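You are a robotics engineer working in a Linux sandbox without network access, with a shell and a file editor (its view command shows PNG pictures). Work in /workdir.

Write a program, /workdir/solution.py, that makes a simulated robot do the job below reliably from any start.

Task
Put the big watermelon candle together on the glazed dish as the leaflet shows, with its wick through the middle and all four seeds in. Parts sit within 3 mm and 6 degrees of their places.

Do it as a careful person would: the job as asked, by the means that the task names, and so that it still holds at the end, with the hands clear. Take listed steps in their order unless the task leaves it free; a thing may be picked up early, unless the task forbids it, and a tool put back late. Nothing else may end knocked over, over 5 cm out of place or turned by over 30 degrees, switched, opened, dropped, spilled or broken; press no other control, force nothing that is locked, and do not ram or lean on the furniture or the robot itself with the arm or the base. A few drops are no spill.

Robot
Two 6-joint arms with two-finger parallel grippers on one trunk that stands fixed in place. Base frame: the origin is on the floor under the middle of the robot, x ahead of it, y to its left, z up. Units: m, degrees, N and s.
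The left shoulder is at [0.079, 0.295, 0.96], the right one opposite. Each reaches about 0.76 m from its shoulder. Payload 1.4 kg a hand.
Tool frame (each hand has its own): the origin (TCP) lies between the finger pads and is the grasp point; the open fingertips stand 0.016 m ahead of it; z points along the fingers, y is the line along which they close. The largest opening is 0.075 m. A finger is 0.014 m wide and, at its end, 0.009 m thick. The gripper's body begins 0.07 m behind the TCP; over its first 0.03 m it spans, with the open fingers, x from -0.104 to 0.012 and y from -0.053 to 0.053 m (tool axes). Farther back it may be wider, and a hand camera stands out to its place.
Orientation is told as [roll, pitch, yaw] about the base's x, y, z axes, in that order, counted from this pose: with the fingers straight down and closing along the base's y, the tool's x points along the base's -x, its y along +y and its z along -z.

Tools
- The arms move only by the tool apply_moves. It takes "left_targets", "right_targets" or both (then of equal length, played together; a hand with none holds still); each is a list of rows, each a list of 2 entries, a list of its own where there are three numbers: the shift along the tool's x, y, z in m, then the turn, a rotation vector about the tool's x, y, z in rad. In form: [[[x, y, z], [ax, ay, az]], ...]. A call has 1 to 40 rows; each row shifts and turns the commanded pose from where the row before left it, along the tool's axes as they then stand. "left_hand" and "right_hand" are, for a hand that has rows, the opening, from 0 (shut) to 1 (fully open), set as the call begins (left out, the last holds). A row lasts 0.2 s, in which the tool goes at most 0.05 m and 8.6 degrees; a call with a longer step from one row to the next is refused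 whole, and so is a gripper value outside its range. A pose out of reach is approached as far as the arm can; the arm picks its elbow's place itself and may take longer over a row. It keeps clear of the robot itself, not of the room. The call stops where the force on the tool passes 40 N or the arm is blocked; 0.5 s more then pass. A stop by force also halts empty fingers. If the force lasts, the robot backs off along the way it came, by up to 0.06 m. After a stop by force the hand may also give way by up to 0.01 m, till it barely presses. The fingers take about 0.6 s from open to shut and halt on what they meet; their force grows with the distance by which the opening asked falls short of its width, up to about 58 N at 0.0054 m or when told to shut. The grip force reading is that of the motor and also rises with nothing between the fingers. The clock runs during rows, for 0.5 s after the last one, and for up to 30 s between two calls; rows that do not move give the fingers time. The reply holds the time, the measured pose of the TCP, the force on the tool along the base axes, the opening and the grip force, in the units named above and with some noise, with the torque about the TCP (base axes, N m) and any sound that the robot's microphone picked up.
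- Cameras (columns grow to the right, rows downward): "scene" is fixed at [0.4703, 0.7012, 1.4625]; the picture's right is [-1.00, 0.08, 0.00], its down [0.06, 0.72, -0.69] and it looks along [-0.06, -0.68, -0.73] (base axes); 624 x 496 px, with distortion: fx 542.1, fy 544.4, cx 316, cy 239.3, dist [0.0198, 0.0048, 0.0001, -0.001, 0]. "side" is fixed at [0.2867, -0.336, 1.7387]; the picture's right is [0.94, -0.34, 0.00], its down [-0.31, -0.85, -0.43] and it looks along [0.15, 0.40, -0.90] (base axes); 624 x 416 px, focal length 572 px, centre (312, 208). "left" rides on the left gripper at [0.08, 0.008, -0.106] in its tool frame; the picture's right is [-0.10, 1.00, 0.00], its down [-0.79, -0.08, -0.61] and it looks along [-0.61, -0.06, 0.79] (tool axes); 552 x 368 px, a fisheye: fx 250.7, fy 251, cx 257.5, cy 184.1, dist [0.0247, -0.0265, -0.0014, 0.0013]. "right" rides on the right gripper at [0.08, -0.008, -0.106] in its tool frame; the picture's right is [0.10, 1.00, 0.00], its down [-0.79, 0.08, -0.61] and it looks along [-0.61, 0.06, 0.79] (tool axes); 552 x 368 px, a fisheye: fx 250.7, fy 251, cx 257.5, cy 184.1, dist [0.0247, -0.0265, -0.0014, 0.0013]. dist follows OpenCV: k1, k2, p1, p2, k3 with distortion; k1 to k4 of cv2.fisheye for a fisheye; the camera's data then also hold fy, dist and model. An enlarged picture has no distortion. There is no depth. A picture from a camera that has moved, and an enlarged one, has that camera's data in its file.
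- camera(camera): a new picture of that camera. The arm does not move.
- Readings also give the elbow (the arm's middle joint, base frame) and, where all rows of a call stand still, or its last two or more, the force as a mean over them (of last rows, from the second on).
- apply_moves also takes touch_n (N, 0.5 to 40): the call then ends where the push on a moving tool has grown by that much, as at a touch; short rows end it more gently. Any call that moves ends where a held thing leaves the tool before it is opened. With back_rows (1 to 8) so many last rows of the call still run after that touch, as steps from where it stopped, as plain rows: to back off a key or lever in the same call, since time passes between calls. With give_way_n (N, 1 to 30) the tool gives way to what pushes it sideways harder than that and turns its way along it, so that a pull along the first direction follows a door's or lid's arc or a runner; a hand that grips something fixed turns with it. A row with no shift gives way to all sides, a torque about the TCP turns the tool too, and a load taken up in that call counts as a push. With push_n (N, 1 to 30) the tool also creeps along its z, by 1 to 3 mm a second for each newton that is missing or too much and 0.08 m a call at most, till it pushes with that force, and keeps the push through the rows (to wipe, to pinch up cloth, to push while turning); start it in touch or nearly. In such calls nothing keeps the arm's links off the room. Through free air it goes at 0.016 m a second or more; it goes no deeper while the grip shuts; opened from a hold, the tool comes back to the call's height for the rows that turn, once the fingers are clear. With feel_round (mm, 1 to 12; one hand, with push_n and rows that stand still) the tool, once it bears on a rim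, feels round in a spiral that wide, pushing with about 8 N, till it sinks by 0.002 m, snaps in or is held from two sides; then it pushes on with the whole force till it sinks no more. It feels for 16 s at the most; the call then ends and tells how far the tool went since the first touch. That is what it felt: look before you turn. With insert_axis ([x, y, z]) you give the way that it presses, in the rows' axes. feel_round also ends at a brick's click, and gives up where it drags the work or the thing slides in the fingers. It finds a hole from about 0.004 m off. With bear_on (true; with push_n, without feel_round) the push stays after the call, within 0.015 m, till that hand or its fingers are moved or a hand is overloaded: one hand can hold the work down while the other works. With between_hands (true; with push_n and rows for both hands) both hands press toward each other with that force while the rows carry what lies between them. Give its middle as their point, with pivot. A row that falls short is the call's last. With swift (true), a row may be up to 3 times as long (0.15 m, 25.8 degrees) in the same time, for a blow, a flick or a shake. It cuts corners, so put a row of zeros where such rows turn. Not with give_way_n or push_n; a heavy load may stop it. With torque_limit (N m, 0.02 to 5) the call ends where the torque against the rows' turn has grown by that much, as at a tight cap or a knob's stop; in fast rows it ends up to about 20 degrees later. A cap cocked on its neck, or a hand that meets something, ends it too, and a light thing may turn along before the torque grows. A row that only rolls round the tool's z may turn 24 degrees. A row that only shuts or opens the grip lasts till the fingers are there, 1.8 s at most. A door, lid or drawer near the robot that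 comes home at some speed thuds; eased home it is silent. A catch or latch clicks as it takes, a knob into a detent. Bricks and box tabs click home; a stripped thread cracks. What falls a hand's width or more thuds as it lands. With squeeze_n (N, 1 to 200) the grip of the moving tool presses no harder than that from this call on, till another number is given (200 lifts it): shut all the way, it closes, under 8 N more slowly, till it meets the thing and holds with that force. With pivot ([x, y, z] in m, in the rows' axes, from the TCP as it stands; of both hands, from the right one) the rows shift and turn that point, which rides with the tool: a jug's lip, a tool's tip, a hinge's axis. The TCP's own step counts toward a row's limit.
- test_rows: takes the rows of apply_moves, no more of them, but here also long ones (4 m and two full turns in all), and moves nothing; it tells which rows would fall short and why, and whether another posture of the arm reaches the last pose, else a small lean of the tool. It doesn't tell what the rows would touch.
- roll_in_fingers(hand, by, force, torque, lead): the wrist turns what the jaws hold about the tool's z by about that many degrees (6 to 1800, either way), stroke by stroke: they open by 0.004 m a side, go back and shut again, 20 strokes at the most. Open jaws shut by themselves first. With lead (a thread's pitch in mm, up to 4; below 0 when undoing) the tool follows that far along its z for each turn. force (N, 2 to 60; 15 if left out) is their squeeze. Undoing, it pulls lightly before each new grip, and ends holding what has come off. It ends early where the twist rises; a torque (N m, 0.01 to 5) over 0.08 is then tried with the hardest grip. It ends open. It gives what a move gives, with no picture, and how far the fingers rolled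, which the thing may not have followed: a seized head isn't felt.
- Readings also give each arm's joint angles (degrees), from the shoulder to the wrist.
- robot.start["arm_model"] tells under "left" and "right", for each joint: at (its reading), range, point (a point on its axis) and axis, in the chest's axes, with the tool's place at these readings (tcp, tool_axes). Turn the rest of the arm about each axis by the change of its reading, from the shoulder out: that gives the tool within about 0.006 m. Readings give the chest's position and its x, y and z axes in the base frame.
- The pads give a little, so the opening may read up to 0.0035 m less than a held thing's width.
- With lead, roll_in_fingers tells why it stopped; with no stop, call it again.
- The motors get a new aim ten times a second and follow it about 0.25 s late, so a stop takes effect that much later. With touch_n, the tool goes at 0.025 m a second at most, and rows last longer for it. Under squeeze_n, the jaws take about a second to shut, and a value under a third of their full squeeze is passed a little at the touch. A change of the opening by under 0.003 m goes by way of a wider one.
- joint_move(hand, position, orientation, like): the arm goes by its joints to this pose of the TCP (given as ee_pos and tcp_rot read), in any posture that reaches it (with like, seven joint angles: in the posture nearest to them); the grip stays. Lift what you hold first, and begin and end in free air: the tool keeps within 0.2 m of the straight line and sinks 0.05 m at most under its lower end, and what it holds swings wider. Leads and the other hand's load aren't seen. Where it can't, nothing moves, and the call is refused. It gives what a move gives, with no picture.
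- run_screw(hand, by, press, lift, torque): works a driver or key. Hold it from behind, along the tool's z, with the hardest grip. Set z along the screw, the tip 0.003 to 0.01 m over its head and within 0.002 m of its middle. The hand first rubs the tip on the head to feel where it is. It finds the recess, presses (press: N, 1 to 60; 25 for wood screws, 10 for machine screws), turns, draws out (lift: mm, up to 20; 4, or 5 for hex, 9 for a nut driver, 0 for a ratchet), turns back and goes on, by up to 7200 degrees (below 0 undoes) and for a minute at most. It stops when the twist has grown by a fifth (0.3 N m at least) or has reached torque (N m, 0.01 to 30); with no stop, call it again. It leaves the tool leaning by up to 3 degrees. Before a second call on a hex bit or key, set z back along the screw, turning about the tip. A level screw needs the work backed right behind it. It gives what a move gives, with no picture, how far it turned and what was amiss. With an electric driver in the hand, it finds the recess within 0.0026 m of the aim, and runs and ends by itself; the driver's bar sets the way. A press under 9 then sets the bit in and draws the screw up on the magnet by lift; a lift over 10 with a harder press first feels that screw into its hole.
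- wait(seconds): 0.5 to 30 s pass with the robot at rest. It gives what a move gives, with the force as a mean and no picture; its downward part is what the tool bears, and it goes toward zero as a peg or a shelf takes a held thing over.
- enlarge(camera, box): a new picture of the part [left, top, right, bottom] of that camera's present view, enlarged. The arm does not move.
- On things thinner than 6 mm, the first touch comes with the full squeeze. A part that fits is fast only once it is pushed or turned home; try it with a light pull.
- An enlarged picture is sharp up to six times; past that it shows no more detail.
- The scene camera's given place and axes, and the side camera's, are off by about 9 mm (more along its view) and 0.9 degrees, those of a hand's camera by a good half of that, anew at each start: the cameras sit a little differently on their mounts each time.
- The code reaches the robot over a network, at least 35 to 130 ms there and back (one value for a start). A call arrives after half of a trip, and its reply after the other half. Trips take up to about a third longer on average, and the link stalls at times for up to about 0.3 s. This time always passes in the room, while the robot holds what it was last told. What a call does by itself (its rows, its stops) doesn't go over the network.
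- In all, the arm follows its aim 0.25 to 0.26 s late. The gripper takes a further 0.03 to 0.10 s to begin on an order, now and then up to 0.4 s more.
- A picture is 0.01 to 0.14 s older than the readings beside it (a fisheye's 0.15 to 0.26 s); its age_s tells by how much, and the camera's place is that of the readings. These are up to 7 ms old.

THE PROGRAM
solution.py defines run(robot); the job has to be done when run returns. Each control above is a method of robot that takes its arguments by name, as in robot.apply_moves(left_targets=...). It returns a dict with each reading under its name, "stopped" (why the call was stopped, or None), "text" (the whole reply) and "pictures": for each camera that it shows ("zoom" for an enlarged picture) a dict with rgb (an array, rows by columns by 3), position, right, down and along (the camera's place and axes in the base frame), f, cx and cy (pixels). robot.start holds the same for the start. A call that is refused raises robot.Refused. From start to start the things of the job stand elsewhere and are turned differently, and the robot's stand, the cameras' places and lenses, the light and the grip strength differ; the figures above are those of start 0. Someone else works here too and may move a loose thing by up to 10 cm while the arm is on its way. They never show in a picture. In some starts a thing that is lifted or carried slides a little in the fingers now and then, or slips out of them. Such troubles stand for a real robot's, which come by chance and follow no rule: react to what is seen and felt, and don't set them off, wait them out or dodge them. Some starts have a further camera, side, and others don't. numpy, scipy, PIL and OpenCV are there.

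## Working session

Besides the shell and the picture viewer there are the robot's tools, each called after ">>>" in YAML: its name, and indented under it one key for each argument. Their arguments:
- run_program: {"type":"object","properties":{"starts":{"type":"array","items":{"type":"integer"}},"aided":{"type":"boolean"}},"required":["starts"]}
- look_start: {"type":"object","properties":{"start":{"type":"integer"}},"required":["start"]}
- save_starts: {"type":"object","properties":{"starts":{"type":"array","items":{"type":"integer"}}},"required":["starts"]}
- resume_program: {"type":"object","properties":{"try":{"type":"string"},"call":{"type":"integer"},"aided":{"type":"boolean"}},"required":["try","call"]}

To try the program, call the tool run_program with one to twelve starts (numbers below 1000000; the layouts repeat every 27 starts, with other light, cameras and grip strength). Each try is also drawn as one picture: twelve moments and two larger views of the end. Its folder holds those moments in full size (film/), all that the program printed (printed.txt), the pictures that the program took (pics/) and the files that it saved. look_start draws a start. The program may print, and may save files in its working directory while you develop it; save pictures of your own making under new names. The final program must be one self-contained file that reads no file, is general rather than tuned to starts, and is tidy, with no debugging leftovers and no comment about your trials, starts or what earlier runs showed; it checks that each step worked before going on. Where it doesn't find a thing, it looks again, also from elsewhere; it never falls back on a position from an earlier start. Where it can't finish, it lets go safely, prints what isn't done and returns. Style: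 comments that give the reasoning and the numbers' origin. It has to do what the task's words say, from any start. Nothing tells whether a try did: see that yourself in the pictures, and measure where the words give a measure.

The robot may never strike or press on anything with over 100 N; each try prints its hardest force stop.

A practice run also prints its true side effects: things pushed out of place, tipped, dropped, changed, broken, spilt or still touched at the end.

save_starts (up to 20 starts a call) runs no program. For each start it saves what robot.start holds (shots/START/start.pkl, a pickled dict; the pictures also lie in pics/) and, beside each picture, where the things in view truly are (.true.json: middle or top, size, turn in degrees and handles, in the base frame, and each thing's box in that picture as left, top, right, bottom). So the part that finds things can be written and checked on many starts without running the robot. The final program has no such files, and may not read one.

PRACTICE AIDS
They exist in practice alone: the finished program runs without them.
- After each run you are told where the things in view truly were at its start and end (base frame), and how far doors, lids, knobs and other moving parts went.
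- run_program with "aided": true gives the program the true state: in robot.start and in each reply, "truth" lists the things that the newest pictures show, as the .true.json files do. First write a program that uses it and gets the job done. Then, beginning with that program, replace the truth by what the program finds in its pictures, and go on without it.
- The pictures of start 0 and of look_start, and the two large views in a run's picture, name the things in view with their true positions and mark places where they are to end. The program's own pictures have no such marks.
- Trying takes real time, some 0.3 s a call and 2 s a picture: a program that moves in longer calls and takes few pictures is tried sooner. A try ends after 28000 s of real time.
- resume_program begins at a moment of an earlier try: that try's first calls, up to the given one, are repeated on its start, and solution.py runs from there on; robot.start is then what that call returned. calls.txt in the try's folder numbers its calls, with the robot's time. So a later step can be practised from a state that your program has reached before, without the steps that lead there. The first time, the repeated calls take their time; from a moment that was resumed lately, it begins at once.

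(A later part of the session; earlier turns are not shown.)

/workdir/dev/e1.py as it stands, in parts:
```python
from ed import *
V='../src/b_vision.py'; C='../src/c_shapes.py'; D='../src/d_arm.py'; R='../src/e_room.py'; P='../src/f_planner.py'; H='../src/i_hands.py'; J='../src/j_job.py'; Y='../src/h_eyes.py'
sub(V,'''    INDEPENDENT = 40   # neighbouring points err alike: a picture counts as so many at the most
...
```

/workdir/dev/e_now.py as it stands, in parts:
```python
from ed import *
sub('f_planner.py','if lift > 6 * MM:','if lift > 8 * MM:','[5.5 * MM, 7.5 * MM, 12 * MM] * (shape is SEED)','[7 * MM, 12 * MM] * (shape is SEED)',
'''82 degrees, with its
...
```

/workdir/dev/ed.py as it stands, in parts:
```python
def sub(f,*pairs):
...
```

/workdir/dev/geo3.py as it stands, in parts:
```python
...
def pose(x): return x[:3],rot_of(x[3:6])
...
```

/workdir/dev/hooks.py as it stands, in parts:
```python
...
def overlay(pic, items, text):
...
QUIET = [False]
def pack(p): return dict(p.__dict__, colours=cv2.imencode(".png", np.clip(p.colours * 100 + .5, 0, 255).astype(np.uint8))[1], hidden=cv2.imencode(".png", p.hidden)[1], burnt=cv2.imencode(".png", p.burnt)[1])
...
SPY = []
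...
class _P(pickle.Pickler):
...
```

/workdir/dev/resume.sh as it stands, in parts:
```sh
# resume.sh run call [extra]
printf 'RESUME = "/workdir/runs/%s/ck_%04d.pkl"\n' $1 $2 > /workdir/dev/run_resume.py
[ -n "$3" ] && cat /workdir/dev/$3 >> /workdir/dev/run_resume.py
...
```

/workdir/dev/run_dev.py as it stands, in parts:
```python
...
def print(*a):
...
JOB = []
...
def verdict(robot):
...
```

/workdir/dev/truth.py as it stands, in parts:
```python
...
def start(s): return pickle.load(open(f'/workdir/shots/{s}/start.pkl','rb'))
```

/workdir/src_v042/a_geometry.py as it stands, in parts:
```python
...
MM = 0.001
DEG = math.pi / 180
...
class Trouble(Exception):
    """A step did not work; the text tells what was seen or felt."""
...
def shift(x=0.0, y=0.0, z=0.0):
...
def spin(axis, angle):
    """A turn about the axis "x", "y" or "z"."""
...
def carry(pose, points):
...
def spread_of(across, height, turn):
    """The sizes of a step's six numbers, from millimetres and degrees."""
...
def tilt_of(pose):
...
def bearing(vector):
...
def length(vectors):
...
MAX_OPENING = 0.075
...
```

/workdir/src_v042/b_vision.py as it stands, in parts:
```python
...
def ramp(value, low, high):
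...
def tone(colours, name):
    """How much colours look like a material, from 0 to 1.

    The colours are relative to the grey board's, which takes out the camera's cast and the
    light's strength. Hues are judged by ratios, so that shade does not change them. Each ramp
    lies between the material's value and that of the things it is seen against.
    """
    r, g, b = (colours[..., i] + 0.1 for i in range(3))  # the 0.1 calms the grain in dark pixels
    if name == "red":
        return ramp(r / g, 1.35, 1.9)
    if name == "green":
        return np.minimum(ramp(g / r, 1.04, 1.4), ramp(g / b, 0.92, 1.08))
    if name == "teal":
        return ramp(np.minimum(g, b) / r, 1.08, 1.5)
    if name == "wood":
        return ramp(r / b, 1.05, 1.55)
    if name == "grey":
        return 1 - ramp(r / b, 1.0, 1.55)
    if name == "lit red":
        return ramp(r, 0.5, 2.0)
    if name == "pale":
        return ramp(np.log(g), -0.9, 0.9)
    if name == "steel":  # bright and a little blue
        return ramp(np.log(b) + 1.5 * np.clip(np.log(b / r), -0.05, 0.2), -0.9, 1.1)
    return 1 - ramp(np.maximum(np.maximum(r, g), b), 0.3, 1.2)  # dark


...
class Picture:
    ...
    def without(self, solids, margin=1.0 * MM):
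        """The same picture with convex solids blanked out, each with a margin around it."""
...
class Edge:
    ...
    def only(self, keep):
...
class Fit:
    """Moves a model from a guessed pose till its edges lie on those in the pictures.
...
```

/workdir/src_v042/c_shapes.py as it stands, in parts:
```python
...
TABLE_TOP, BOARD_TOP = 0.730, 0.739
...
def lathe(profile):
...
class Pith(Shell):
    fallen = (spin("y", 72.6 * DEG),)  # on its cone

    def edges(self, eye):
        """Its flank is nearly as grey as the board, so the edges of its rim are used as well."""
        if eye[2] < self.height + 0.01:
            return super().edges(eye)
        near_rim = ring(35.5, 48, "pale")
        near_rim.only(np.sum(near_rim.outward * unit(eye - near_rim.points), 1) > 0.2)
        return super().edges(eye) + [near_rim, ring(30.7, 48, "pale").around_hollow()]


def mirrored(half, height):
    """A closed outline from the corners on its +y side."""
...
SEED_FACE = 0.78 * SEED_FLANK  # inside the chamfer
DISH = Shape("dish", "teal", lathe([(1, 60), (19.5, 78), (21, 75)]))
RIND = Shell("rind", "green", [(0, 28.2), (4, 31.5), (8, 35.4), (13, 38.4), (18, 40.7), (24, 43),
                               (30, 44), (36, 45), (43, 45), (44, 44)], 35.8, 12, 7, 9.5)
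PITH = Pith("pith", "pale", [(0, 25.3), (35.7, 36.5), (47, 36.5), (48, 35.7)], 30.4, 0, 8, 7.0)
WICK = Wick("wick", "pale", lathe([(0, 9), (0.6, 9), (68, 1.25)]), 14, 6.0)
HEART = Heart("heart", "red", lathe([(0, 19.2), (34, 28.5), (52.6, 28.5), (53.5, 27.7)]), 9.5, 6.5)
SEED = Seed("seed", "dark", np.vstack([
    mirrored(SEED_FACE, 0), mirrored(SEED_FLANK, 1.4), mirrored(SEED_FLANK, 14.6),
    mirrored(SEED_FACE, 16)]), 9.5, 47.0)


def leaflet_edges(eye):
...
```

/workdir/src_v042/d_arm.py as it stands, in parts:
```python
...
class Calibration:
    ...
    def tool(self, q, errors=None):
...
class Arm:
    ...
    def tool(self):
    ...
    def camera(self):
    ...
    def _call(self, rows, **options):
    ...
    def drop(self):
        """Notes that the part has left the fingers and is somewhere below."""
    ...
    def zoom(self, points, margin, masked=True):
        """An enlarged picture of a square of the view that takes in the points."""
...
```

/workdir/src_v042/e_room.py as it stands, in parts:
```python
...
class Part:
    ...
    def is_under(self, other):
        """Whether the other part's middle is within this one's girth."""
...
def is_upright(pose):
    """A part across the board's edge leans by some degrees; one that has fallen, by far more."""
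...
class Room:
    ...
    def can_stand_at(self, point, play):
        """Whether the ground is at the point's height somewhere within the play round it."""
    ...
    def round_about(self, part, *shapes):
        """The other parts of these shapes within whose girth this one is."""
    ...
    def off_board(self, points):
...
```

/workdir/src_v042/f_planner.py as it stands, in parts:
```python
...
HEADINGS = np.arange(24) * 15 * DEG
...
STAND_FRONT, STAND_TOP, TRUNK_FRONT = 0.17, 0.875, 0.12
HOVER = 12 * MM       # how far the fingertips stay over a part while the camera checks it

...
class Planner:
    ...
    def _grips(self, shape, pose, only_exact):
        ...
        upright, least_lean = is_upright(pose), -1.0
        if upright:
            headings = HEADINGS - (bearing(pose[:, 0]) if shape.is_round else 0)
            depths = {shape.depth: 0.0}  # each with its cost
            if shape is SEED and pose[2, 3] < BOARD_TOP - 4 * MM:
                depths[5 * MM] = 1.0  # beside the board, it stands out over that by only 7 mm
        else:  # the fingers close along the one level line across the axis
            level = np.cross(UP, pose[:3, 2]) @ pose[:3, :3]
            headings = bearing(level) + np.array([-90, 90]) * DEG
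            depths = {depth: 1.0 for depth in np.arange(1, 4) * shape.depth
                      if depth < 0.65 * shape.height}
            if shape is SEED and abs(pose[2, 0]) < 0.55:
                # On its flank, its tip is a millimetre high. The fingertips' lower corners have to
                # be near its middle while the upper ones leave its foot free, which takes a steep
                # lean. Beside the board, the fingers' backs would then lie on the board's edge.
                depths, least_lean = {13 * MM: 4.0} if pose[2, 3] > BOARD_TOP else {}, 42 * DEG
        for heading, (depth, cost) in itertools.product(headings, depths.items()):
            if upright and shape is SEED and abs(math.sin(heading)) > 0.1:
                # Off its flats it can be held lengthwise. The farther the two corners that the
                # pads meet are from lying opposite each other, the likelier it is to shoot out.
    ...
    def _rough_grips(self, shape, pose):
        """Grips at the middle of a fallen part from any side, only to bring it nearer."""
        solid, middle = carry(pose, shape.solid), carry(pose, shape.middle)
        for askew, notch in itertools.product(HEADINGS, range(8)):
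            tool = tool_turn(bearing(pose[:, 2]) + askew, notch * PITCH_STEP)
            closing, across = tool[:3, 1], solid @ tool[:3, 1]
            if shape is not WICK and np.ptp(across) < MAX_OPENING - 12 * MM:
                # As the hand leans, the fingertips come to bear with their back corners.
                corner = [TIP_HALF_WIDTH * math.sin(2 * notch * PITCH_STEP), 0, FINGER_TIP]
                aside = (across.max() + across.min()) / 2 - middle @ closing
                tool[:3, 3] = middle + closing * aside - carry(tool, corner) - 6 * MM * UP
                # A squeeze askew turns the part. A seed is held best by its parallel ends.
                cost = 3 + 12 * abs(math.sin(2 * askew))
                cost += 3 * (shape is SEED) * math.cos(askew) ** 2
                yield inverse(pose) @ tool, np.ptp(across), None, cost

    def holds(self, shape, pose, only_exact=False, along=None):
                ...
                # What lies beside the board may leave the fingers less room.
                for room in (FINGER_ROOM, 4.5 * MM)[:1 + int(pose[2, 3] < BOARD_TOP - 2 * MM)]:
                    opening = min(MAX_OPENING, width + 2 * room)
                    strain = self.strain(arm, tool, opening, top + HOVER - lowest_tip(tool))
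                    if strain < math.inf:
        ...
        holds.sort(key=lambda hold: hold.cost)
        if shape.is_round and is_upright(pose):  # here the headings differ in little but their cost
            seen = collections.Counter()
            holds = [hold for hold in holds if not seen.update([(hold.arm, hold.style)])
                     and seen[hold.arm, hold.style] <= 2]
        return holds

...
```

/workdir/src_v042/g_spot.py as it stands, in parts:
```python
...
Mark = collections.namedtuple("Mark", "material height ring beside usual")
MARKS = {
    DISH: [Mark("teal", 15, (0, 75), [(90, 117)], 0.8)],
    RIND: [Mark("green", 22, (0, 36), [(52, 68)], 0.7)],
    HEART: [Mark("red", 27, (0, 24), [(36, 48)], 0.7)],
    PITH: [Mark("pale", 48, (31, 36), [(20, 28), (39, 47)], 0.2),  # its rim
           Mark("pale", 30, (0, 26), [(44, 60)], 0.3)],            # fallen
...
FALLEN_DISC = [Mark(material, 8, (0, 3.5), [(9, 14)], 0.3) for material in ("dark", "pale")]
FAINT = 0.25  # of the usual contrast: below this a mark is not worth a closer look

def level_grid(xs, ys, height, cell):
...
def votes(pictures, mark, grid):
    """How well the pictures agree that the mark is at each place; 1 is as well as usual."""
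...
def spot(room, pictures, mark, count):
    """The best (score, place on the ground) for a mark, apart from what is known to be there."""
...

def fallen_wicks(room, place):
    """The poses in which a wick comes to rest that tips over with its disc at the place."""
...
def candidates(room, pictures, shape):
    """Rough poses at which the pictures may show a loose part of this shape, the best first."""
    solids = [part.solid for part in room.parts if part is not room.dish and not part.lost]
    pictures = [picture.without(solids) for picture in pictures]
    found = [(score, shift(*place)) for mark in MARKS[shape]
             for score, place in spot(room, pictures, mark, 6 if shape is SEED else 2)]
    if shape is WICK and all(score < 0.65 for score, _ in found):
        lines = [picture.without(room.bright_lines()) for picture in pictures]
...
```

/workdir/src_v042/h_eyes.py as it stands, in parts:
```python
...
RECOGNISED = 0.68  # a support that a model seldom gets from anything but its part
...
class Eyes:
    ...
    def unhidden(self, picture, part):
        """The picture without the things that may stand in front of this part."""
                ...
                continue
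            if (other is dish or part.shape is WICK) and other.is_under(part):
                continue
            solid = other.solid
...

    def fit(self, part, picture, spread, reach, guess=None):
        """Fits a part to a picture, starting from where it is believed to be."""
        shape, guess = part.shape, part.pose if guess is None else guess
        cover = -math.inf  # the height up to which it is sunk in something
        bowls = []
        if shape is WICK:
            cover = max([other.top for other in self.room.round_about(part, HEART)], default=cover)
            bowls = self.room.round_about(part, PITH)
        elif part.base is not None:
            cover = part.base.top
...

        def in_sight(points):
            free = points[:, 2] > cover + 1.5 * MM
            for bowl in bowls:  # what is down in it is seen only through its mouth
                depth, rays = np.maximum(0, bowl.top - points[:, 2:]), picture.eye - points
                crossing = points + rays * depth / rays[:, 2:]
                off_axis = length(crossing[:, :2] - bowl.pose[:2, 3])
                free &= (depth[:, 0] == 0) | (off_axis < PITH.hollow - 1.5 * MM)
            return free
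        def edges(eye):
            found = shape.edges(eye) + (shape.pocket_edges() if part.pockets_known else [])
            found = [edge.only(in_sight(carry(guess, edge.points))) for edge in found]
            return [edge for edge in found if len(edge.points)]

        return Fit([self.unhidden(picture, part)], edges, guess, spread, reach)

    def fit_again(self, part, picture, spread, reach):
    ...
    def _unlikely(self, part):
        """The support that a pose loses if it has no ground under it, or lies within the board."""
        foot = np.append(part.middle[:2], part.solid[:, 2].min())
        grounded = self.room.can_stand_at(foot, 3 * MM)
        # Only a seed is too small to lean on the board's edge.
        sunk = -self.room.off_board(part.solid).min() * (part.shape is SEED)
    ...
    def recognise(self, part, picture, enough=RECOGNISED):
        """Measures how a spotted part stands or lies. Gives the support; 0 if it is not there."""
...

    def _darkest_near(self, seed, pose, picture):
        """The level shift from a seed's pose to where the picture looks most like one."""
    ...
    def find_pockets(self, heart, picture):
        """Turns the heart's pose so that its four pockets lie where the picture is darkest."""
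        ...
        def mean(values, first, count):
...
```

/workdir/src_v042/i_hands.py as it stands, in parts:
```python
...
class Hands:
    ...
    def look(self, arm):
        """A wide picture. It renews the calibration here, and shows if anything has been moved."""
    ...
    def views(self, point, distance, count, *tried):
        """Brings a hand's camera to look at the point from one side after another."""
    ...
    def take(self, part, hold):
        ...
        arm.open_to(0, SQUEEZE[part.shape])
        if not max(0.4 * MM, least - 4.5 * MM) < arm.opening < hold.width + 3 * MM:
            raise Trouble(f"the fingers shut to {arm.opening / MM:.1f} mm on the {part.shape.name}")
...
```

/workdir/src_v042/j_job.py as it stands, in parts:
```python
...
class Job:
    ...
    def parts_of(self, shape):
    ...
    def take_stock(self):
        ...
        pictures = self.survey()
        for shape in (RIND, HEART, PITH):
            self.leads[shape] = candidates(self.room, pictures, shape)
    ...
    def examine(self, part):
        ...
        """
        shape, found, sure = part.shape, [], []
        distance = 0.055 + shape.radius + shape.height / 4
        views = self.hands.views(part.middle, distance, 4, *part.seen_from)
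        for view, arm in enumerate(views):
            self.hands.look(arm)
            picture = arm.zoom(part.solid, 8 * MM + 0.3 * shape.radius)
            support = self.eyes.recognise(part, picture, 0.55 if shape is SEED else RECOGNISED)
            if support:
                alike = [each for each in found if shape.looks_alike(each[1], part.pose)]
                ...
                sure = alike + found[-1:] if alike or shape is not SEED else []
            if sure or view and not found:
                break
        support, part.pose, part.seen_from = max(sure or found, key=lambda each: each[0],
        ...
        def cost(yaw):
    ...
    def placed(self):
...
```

```bash
cd /workdir; grep -n "\.fit(" src/*.py; cat > /tmp/e.py <<'EOF'
import sys,re; sys.path.insert(0,'/workdir/dev')
from ed import *
sub('b_vision.py','''    if name == "steel":''','''    if name == "white":
        return ramp(np.log(np.minimum(np.minimum(r, g), b)), -0.9, 0.9)
    if name == "steel":''')
sub('c_shapes.py','''    fallen = (spin("y", 72.6 * DEG),)  # on its cone

    def edges''','''    fallen = (spin("y", 72.6 * DEG),)  # on its cone
    FOOT = lathe([(0, 25.3), (18, 31)])  # as much of it as fits between the fingers

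    def edges''','''    mirrored(SEED_FACE, 16)]), 9.5, 47.0)
''','''    mirrored(SEED_FACE, 16)]), 9.5, 47.0)
BIG = (RIND, HEART, PITH)  # the easiest to spot first
''')
sub('f_planner.py','''            headings = bearing(level) + np.array([-90, 90]) * DEG
''','''            headings = bearing(level) + np.array([-90, 90]) * DEG
            if shape in BIG and tilt_of(pose) < PROPPED:  # or along any, if it is only propped up
                headings = headings[0] + HEADINGS[::2]
''','''HOVER = 12 * MM ''','''PROPPED = 65 * DEG    # a part that is tilted less has not fallen all the way onto its side
HOVER = 12 * MM ''','''        solid, middle = carry(pose, shape.solid), carry(pose, shape.middle)
        for askew, notch in itertools.product(HEADINGS, range(8)):
''','''        solid, middle, askews = carry(pose, shape.solid), carry(pose, shape.middle), HEADINGS
        if shape is PITH:
            solid, askews = carry(pose, PITH.FOOT), (0, math.pi)
            middle = solid.mean(0)
        for askew, notch in itertools.product(askews, range(8)):
''','''        if shape.is_round and is_upright(pose):  # here the headings differ in little but their cost
            seen''','''        if shape.is_round and tilt_of(pose) < (PROPPED if shape in BIG else 15 * DEG):
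            # Here the headings differ in little but their cost.
            seen''')
sub('i_hands.py','< arm.opening < hold.width + 3 * MM:','< arm.opening < 1.1 * hold.width + 2.5 * MM:')
sub('g_spot.py','''FAINT = 0.25''','''ALOFT = {RIND: MARKS[RIND][0], HEART: MARKS[HEART][0],
         PITH: Mark("white", 0, (0, 26), [(44, 60)], 0.4)}  # against the dish and the rind
FAINT = 0.25''','''def fallen_wicks(''','''def spot_aloft(pictures, shape, place, half):
    """The best (score, middle) for a big part that may lie on others, within a square."""
    grids = np.array([level_grid((-half, half), (-half, half), BOARD_TOP + height, 3 * MM)
                      for height in np.arange(0.025, 0.1, 0.01)]) + place * [1, 1, 0]
    scores = np.array([votes(pictures, ALOFT[shape], grid) for grid in grids])
    return scores.max(), grids.reshape(-1, 3)[scores.argmax()]


def fallen_wicks(''','''    solids = [part.solid for part in room.parts if part is not room.dish and not part.lost]
    pictures = [picture.without(solids) for picture in pictures]
    found = [(score, shift(*place)) for mark in MARKS[shape]
             for score, place in spot(room, pictures, mark, 6 if shape is SEED else 2)]
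''','''    found = []
    if shape in BIG:  # it may have dropped onto the dish
        score, middle = spot_aloft(pictures, shape, room.dish.middle, DISH.radius)
        found.append((score, shift(*middle - shape.middle)))
    solids = [part.solid for part in room.parts if part is not room.dish and not part.lost]
    pictures = [picture.without(solids) for picture in pictures]
    found += [(score, shift(*place)) for mark in MARKS[shape]
              for score, place in spot(room, pictures, mark, 6 if shape is SEED else 2)]
''')
s=open('/workdir/src/h_eyes.py').read()
s=re.sub(r'self\.fit\((\w+), picture,',r'self.fit(\1, [picture],',s); open('/workdir/src/h_eyes.py','w').write(s)
s=open('/workdir/src/i_hands.py').read()
s=re.sub(r'eyes\.fit\((\w+), picture,',r'eyes.fit(\1, [picture],',s); open('/workdir/src/i_hands.py','w').write(s)
sub('h_eyes.py','''            if (other is dish or part.shape is WICK) and other.is_under(part):
''','''            if other.is_under(part) and other.middle[2] < part.middle[2]:
''','''    def fit(self, part, picture, spread, reach, guess=None):
        """Fits a part to a picture, starting''','''    def fit(self, part, pictures, spread, reach, guess=None):
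        """Fits a part to pictures, starting''','''        bowls = []
        if shape is WICK:
            cover = max([other.top for other in self.room.round_about(part, HEART)], default=cover)
            bowls = self.room.round_about(part, PITH)
''','''        bowls = [bowl for bowl in self.room.round_about(part, RIND, PITH)
                 if bowl.middle[2] < part.middle[2]]
        if shape is WICK:
            cover = max([other.top for other in self.room.round_about(part, HEART)], default=cover)
''','''        def in_sight(points):
''','''        def in_sight(points, eye):
''','''np.maximum(0, bowl.top - points[:, 2:]), picture.eye - points''','''np.maximum(0, bowl.top - points[:, 2:]), eye - points''',
'''(off_axis < PITH.hollow - 1.5 * MM)''','''(off_axis < bowl.shape.hollow - 1.5 * MM)''',
'''            found = [edge.only(in_sight(carry(guess, edge.points))) for edge in found]
''','''            found = [edge.only(in_sight(carry(guess, edge.points), carry(guess, eye)))
                     for edge in found]
''','''        return Fit([self.unhidden(picture, part)], edges, guess, spread, reach)
''','''        return Fit([self.unhidden(each, part) for each in pictures], edges, guess, spread, reach)
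''','''    def _darkest_near(''','''    def recognise_freely(self, part, pictures):
        """The same for a big part that rests on others, any way round, from several wide views."""
        shape, fits = part.shape, []
        middle = spot_aloft(pictures, shape, part.middle, 0.04)[1]
        # Its axis is tried in directions some 35 degrees apart, along a spiral over the sphere.
        for k, upward in enumerate(np.linspace(1, -1, 36)):
            part.pose = (shift(*middle) @ spin("z", 137.5 * DEG * k) @ spin("y", math.acos(upward))
                         @ shift(*-shape.middle))
            for reach in (0.02, 0.008):
                fit = self.fit(part, pictures, spread_of(10, 10, 20), reach)
                part.pose = fit.pose
            fit.support *= fit.seen >= 50 * len(pictures)
            fit.support -= self.room.off_board(part.solid).min() < -4 * MM
            fits.append(fit)
        best = max(fits, key=support_of)
        part.pose = best.pose
        if shape is HEART and is_upright(part.pose):
            self.find_pockets(part, pictures[-1])
        return best.support * (best.support > RECOGNISED)

    def _darkest_near(''')
sub('j_job.py','for shape in (RIND, HEART, PITH):','for shape in BIG:',
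'''        shape, found, sure = part.shape, [], []
''','''        shape, found, sure, wide = part.shape, [], [], []
''','''            self.hands.look(arm)
            picture = arm.zoom(part.solid, 8 * MM + 0.3 * shape.radius)
            support = self.eyes.recognise(part, picture, 0.55 if shape is SEED else RECOGNISED)
''','''            wide.append(self.hands.look(arm))
            picture = arm.zoom(part.solid, 8 * MM + 0.3 * shape.radius)
            support = self.eyes.recognise(part, picture, 0.55 if shape is SEED else RECOGNISED)
            if not support and shape in BIG and view == 2:
                support = self.eyes.recognise_freely(part, wide)
''','''            if sure or view and not found:
''','''            if sure or view > (shape in BIG) and not found:
''')
sub('h_eyes.py','''        grounded = self.room.can_stand_at(foot, 3 * MM)
''','''        if self.room.dish.is_under(part):
            return 1.0
        grounded = self.room.can_stand_at(foot, 3 * MM)
''','''if it has no ground under it, or lies within the board."""''','''if it has no ground under it, or lies within something."""''')
EOF
python3 /tmp/e.py; cat > dev/x_drop.py <<'EOF'

# ---- deliberate drops ----
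DROPS = dict(rind=1, pith=2, heart=2); FAR = (0.0, 0.14); STOP_AFTER = "heart"
RNG = [None]; ARMED = [None]
class Done(Exception): pass
def true_of(name):
    T = SPY[0].r.camera(camera="scene").get("truth") or []; CALLS[0] += 1
    d = [np.array(t["centre"]) for t in T if "dish" in t["name"]]
    return " | ".join(f"{t['name'][-10:]} {(np.array(t['centre']) - (d[0] * [1, 1, 0] + [0, 0, BOARD_TOP] if d else 0)) / MM} t{t['tilt']}" for t in T if name in t["name"] or "wick" in t["name"] and name == "heart")
_put = Hands.put
def _spy_put(self, arm, *a):
    if RNG[0] is None: RNG[0] = np.random.default_rng(int(abs(SPY[0].start["left_ee_pos"][0] * 1e4 + SPY[0].start["right_ee_pos"][1] * 7e4)))
    name = arm.held.shape.name
    if DROPS.get(name, 0) > 0: DROPS[name] -= 1; ARMED[0] = RNG[0].uniform(*FAR)
    try: _put(self, arm, *a)
    finally: ARMED[0] = None
Hands.put = _spy_put
_command = Arm._command
def _spy_command(self, commands):
    if ARMED[0] is not None and self.held:
        far = [length((carry(self.calibration.tool(q) @ self.in_hand, self.held.shape.middle) - JOB[0].room.dish.middle)[:2]) for q in commands]
        near = [i for i, d in enumerate(far) if d < ARMED[0] + 0.008]
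        if near:
            ARMED[0] = None; _command(self, commands[:near[0] + 1]); name = self.held.shape.name
            self.drop(); still = [[0.0] * 3, [0.0] * 3]
            self._call([still] * 8, **{self.hand + "_hand": min(1, (self.opening + 0.005) / MAX_OPENING)})
            print("  ".strip() + "LANDED", true_of(name)); raise Trouble("let slip")
    _command(self, commands)
Arm._command = _spy_command
_search = Job.search
def _spy_search(self, shape, lost=None):
    _search(self, shape, lost)
    for p in self.parts_of(shape):
        if shape in BIG: print("found", shape.name, (p.middle - self.room.dish.pose[:3, 3]) / MM, f"t{tilt_of(p.pose) / DEG:.0f} b{bearing(p.pose[:, 2]) / DEG:.0f}")
    if not self.parts_of(shape): print("vain", true_of(shape.name)); raise Done("not found")
Job.search = _spy_search
_advance2 = Job.advance
REPEAT = collections.Counter()
def _spy_advance2(self):
    if any(p.shape.name == STOP_AFTER and p.checked for p in self.placed()) and all(p.checked for p in self.placed()): verdict(SPY[0]); raise Done("ok")
    try: return _advance2(self)
    except Trouble as t:
        REPEAT[str(t)] += str(t) != "let slip"
        if REPEAT[str(t)] > 3: print(t); verdict(SPY[0]); raise Done("stuck")
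        raise
Job.advance = _spy_advance2
EOF
cat >> dev/run_dev.py <<'EOF'
_freely = Eyes.recognise_freely
def _spy_freely(self, part, pictures):
    guess = part.pose; QUIET[0] = True; t = time.process_time(); ok = _freely(self, part, pictures); QUIET[0] = False
    tag = f"{CALLS[0]:04d}_{part.shape.name}_free"; print("  free", round(ok, 2), f"t{tilt_of(part.pose) / DEG:.0f}", round(time.process_time() - t, 1), "s")
    cv2.imwrite(f"fit_{tag}.jpg", np.hstack([overlay(p, [(part.shape.edges, part.pose, (255, 0, 255))], f"{tag} {ok:.2f}") for p in pictures]))
    with open(f"free_{CALLS[0]:04d}.pkl", "wb") as f: _P(f).dump((self, part, guess, [pack(p) for p in pictures], TRUTH.get("now")))
    return ok
Eyes.recognise_freely = _spy_freely
EOF
sh dev/build.sh run_dev.py x_drop.py
```

```text
src/h_eyes.py:80:        fit = self.fit(dish, picture, self.at_rest(dish, 3), 5 * MM)
src/h_eyes.py:84:            fit = self.fit(dish, picture, self.at_rest(dish, 8), 15 * MM, guess)
src/h_eyes.py:157:        fit = self.fit(part, picture, spread, reach)
src/h_eyes.py:161:                fit = max(fit, self.fit(part, picture, spread, reach / 2, guess), key=support_of)
src/h_eyes.py:205:                fit = self.fit(part, picture, self.at_rest(part, 8, 15),
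src/h_eyes.py:320:        fit = self.fit(dish, picture, self.at_rest(dish, 2), 3 * MM)
src/h_eyes.py:325:            fit = self.fit(base, picture, self.at_rest(base, 2) * flat, 3 * MM)
src/h_eyes.py:329:        fit = self.fit(part, picture, self.at_rest(part, 2, 4) * flat, 4 * MM)
src/h_eyes.py:343:            fit = self.fit(seed, picture, spread_of(1, 0.6, 2.5), 2 * MM, guess)
src/i_hands.py:154:        fit = self.eyes.fit(part, picture, spread, 4 * MM)
src/i_hands.py:156:            wide = self.eyes.fit(part, picture, 16 * spread, 10 * MM)
2970 solution.py
```

```bash
cd /workdir; ls; ls src dev; cat dev/x_drop.py; wc -l src/*.py
```

```text
__pycache__
dev
pics
runs
shots
solution.py
src
src_v024
src_v025b
src_v031
src_v033
src_v038
src_v039
src_v041
src_v042
start0
dev:
an6.py
an6b.py
an6c.py
an6d.py
an6e.py
an7.py
base.py
build.sh
cal1.pkl
cal1.py
cal2.py
cal3.py
cal4.pkl
cal4.py
cal5.py
cal6.py
cam.py
cl.sh
col.py
d1.py
det.py
drops.py
e1.py
e2.py
e3.py
e_now.py
ed.py
exp1.py
exp2.py
exp3.py
exp4.py
exp5.py
exp6.py
exp7.py
exp8.py
exp9.py
fing.pkl
fing.py
ft.py
geo1.py
geo2.py
geo3.py
geo4.py
geo5.py
gr.py
hooks.py
judge.py
kin.py
l1.py
l2.py
l3.py
l4.py
l5.py
l6.py
lay.py
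lib.py
lint.py
m.py
mont.py
mos.py
p3.py
p5.py
plan1.py
plan2.py
plan3.py
plan4.py
plot.py
prof.py
q1.py
q2.py
q3.py
q4.py
r1.py
r2.py
r3.py
resume.sh
rs.py
rs2.py
rs3.py
run_aided.py
run_askew.py
run_dev.py
run_lying.py
run_probe.py
run_resume.py
run_self.py
s1.py
s2.py
s3.py
s4.py
s5.py
s6.py
s7.py
s8.py
s9.py
seeds.pkl
sf.py
sl.py
sl2.py
st.py
st2.py
sv
sv.py
t1.py
t2.py
t3.py
t4.py
t5.py
tr.py
truth.py
x_doubt.py
x_drop.py

src:
a_geometry.py
b_vision.py
c_shapes.py
d_arm.py
e_room.py
f_planner.py
g_spot.py
h_eyes.py
i_hands.py
j_job.py
z_run.py

# ---- deliberate drops ----
DROPS = dict(rind=1, pith=2, heart=2); FAR = (0.0, 0.14); STOP_AFTER = "heart"
RNG = [None]; ARMED = [None]
class Done(Exception): pass
def true_of(name):
    T = SPY[0].r.camera(camera="scene").get("truth") or []; CALLS[0] += 1
    d = [np.array(t["centre"]) for t in T if "dish" in t["name"]]
    return " | ".join(f"{t['name'][-10:]} {(np.array(t['centre']) - (d[0] * [1, 1, 0] + [0, 0, BOARD_TOP] if d else 0)) / MM} t{t['tilt']}" for t in T if name in t["name"] or "wick" in t["name"] and name == "heart")
_put = Hands.put
def _spy_put(self, arm, *a):
    if RNG[0] is None: RNG[0] = np.random.default_rng(int(abs(SPY[0].start["left_ee_pos"][0] * 1e4 + SPY[0].start["right_ee_pos"][1] * 7e4)))
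    name = arm.held.shape.name
    if DROPS.get(name, 0) > 0: DROPS[name] -= 1; ARMED[0] = RNG[0].uniform(*FAR)
    try: _put(self, arm, *a)
    finally: ARMED[0] = None
Hands.put = _spy_put
_command = Arm._command
def _spy_command(self, commands):
    if ARMED[0] is not None and self.held:
        far = [length((carry(self.calibration.tool(q) @ self.in_hand, self.held.shape.middle) - JOB[0].room.dish.middle)[:2]) for q in commands]
        near = [i for i, d in enumerate(far) if d < ARMED[0] + 0.008]
        if near:
            ARMED[0] = None; _command(self, commands[:near[0] + 1]); name = self.held.shape.name
            self.drop(); still = [[0.0] * 3, [0.0] * 3]
            self._call([still] * 8, **{self.hand + "_hand": min(1, (self.opening + 0.005) / MAX_OPENING)})
            print("  ".strip() + "LANDED", true_of(name)); raise Trouble("let slip")
    _command(self, commands)
Arm._command = _spy_command
_search = Job.search
def _spy_search(self, shape, lost=None):
    _search(self, shape, lost)
    for p in self.parts_of(shape):
        if shape in BIG: print("found", shape.name, (p.middle - self.room.dish.pose[:3, 3]) / MM, f"t{tilt_of(p.pose) / DEG:.0f} b{bearing(p.pose[:, 2]) / DEG:.0f}")
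    if not self.parts_of(shape): print("vain", true_of(shape.name)); raise Done("not found")
Job.search = _spy_search
_advance2 = Job.advance
REPEAT = collections.Counter()
def _spy_advance2(self):
    if any(p.shape.name == STOP_AFTER and p.checked for p in self.placed()) and all(p.checked for p in self.placed()): verdict(SPY[0]); raise Done("ok")
    try: return _advance2(self)
    except Trouble as t:
        REPEAT[str(t)] += str(t) != "let slip"
        if REPEAT[str(t)] > 3: print(t); verdict(SPY[0]); raise Done("stuck")
        raise
Job.advance = _spy_advance2
   190 src/a_geometry.py
   277 src/b_vision.py
   243 src/c_shapes.py
   325 src/d_arm.py
   160 src/e_room.py
   360 src/f_planner.py
   140 src/g_spot.py
   382 src/h_eyes.py
   292 src/i_hands.py
   405 src/j_job.py
    15 src/z_run.py
  2789 total
```

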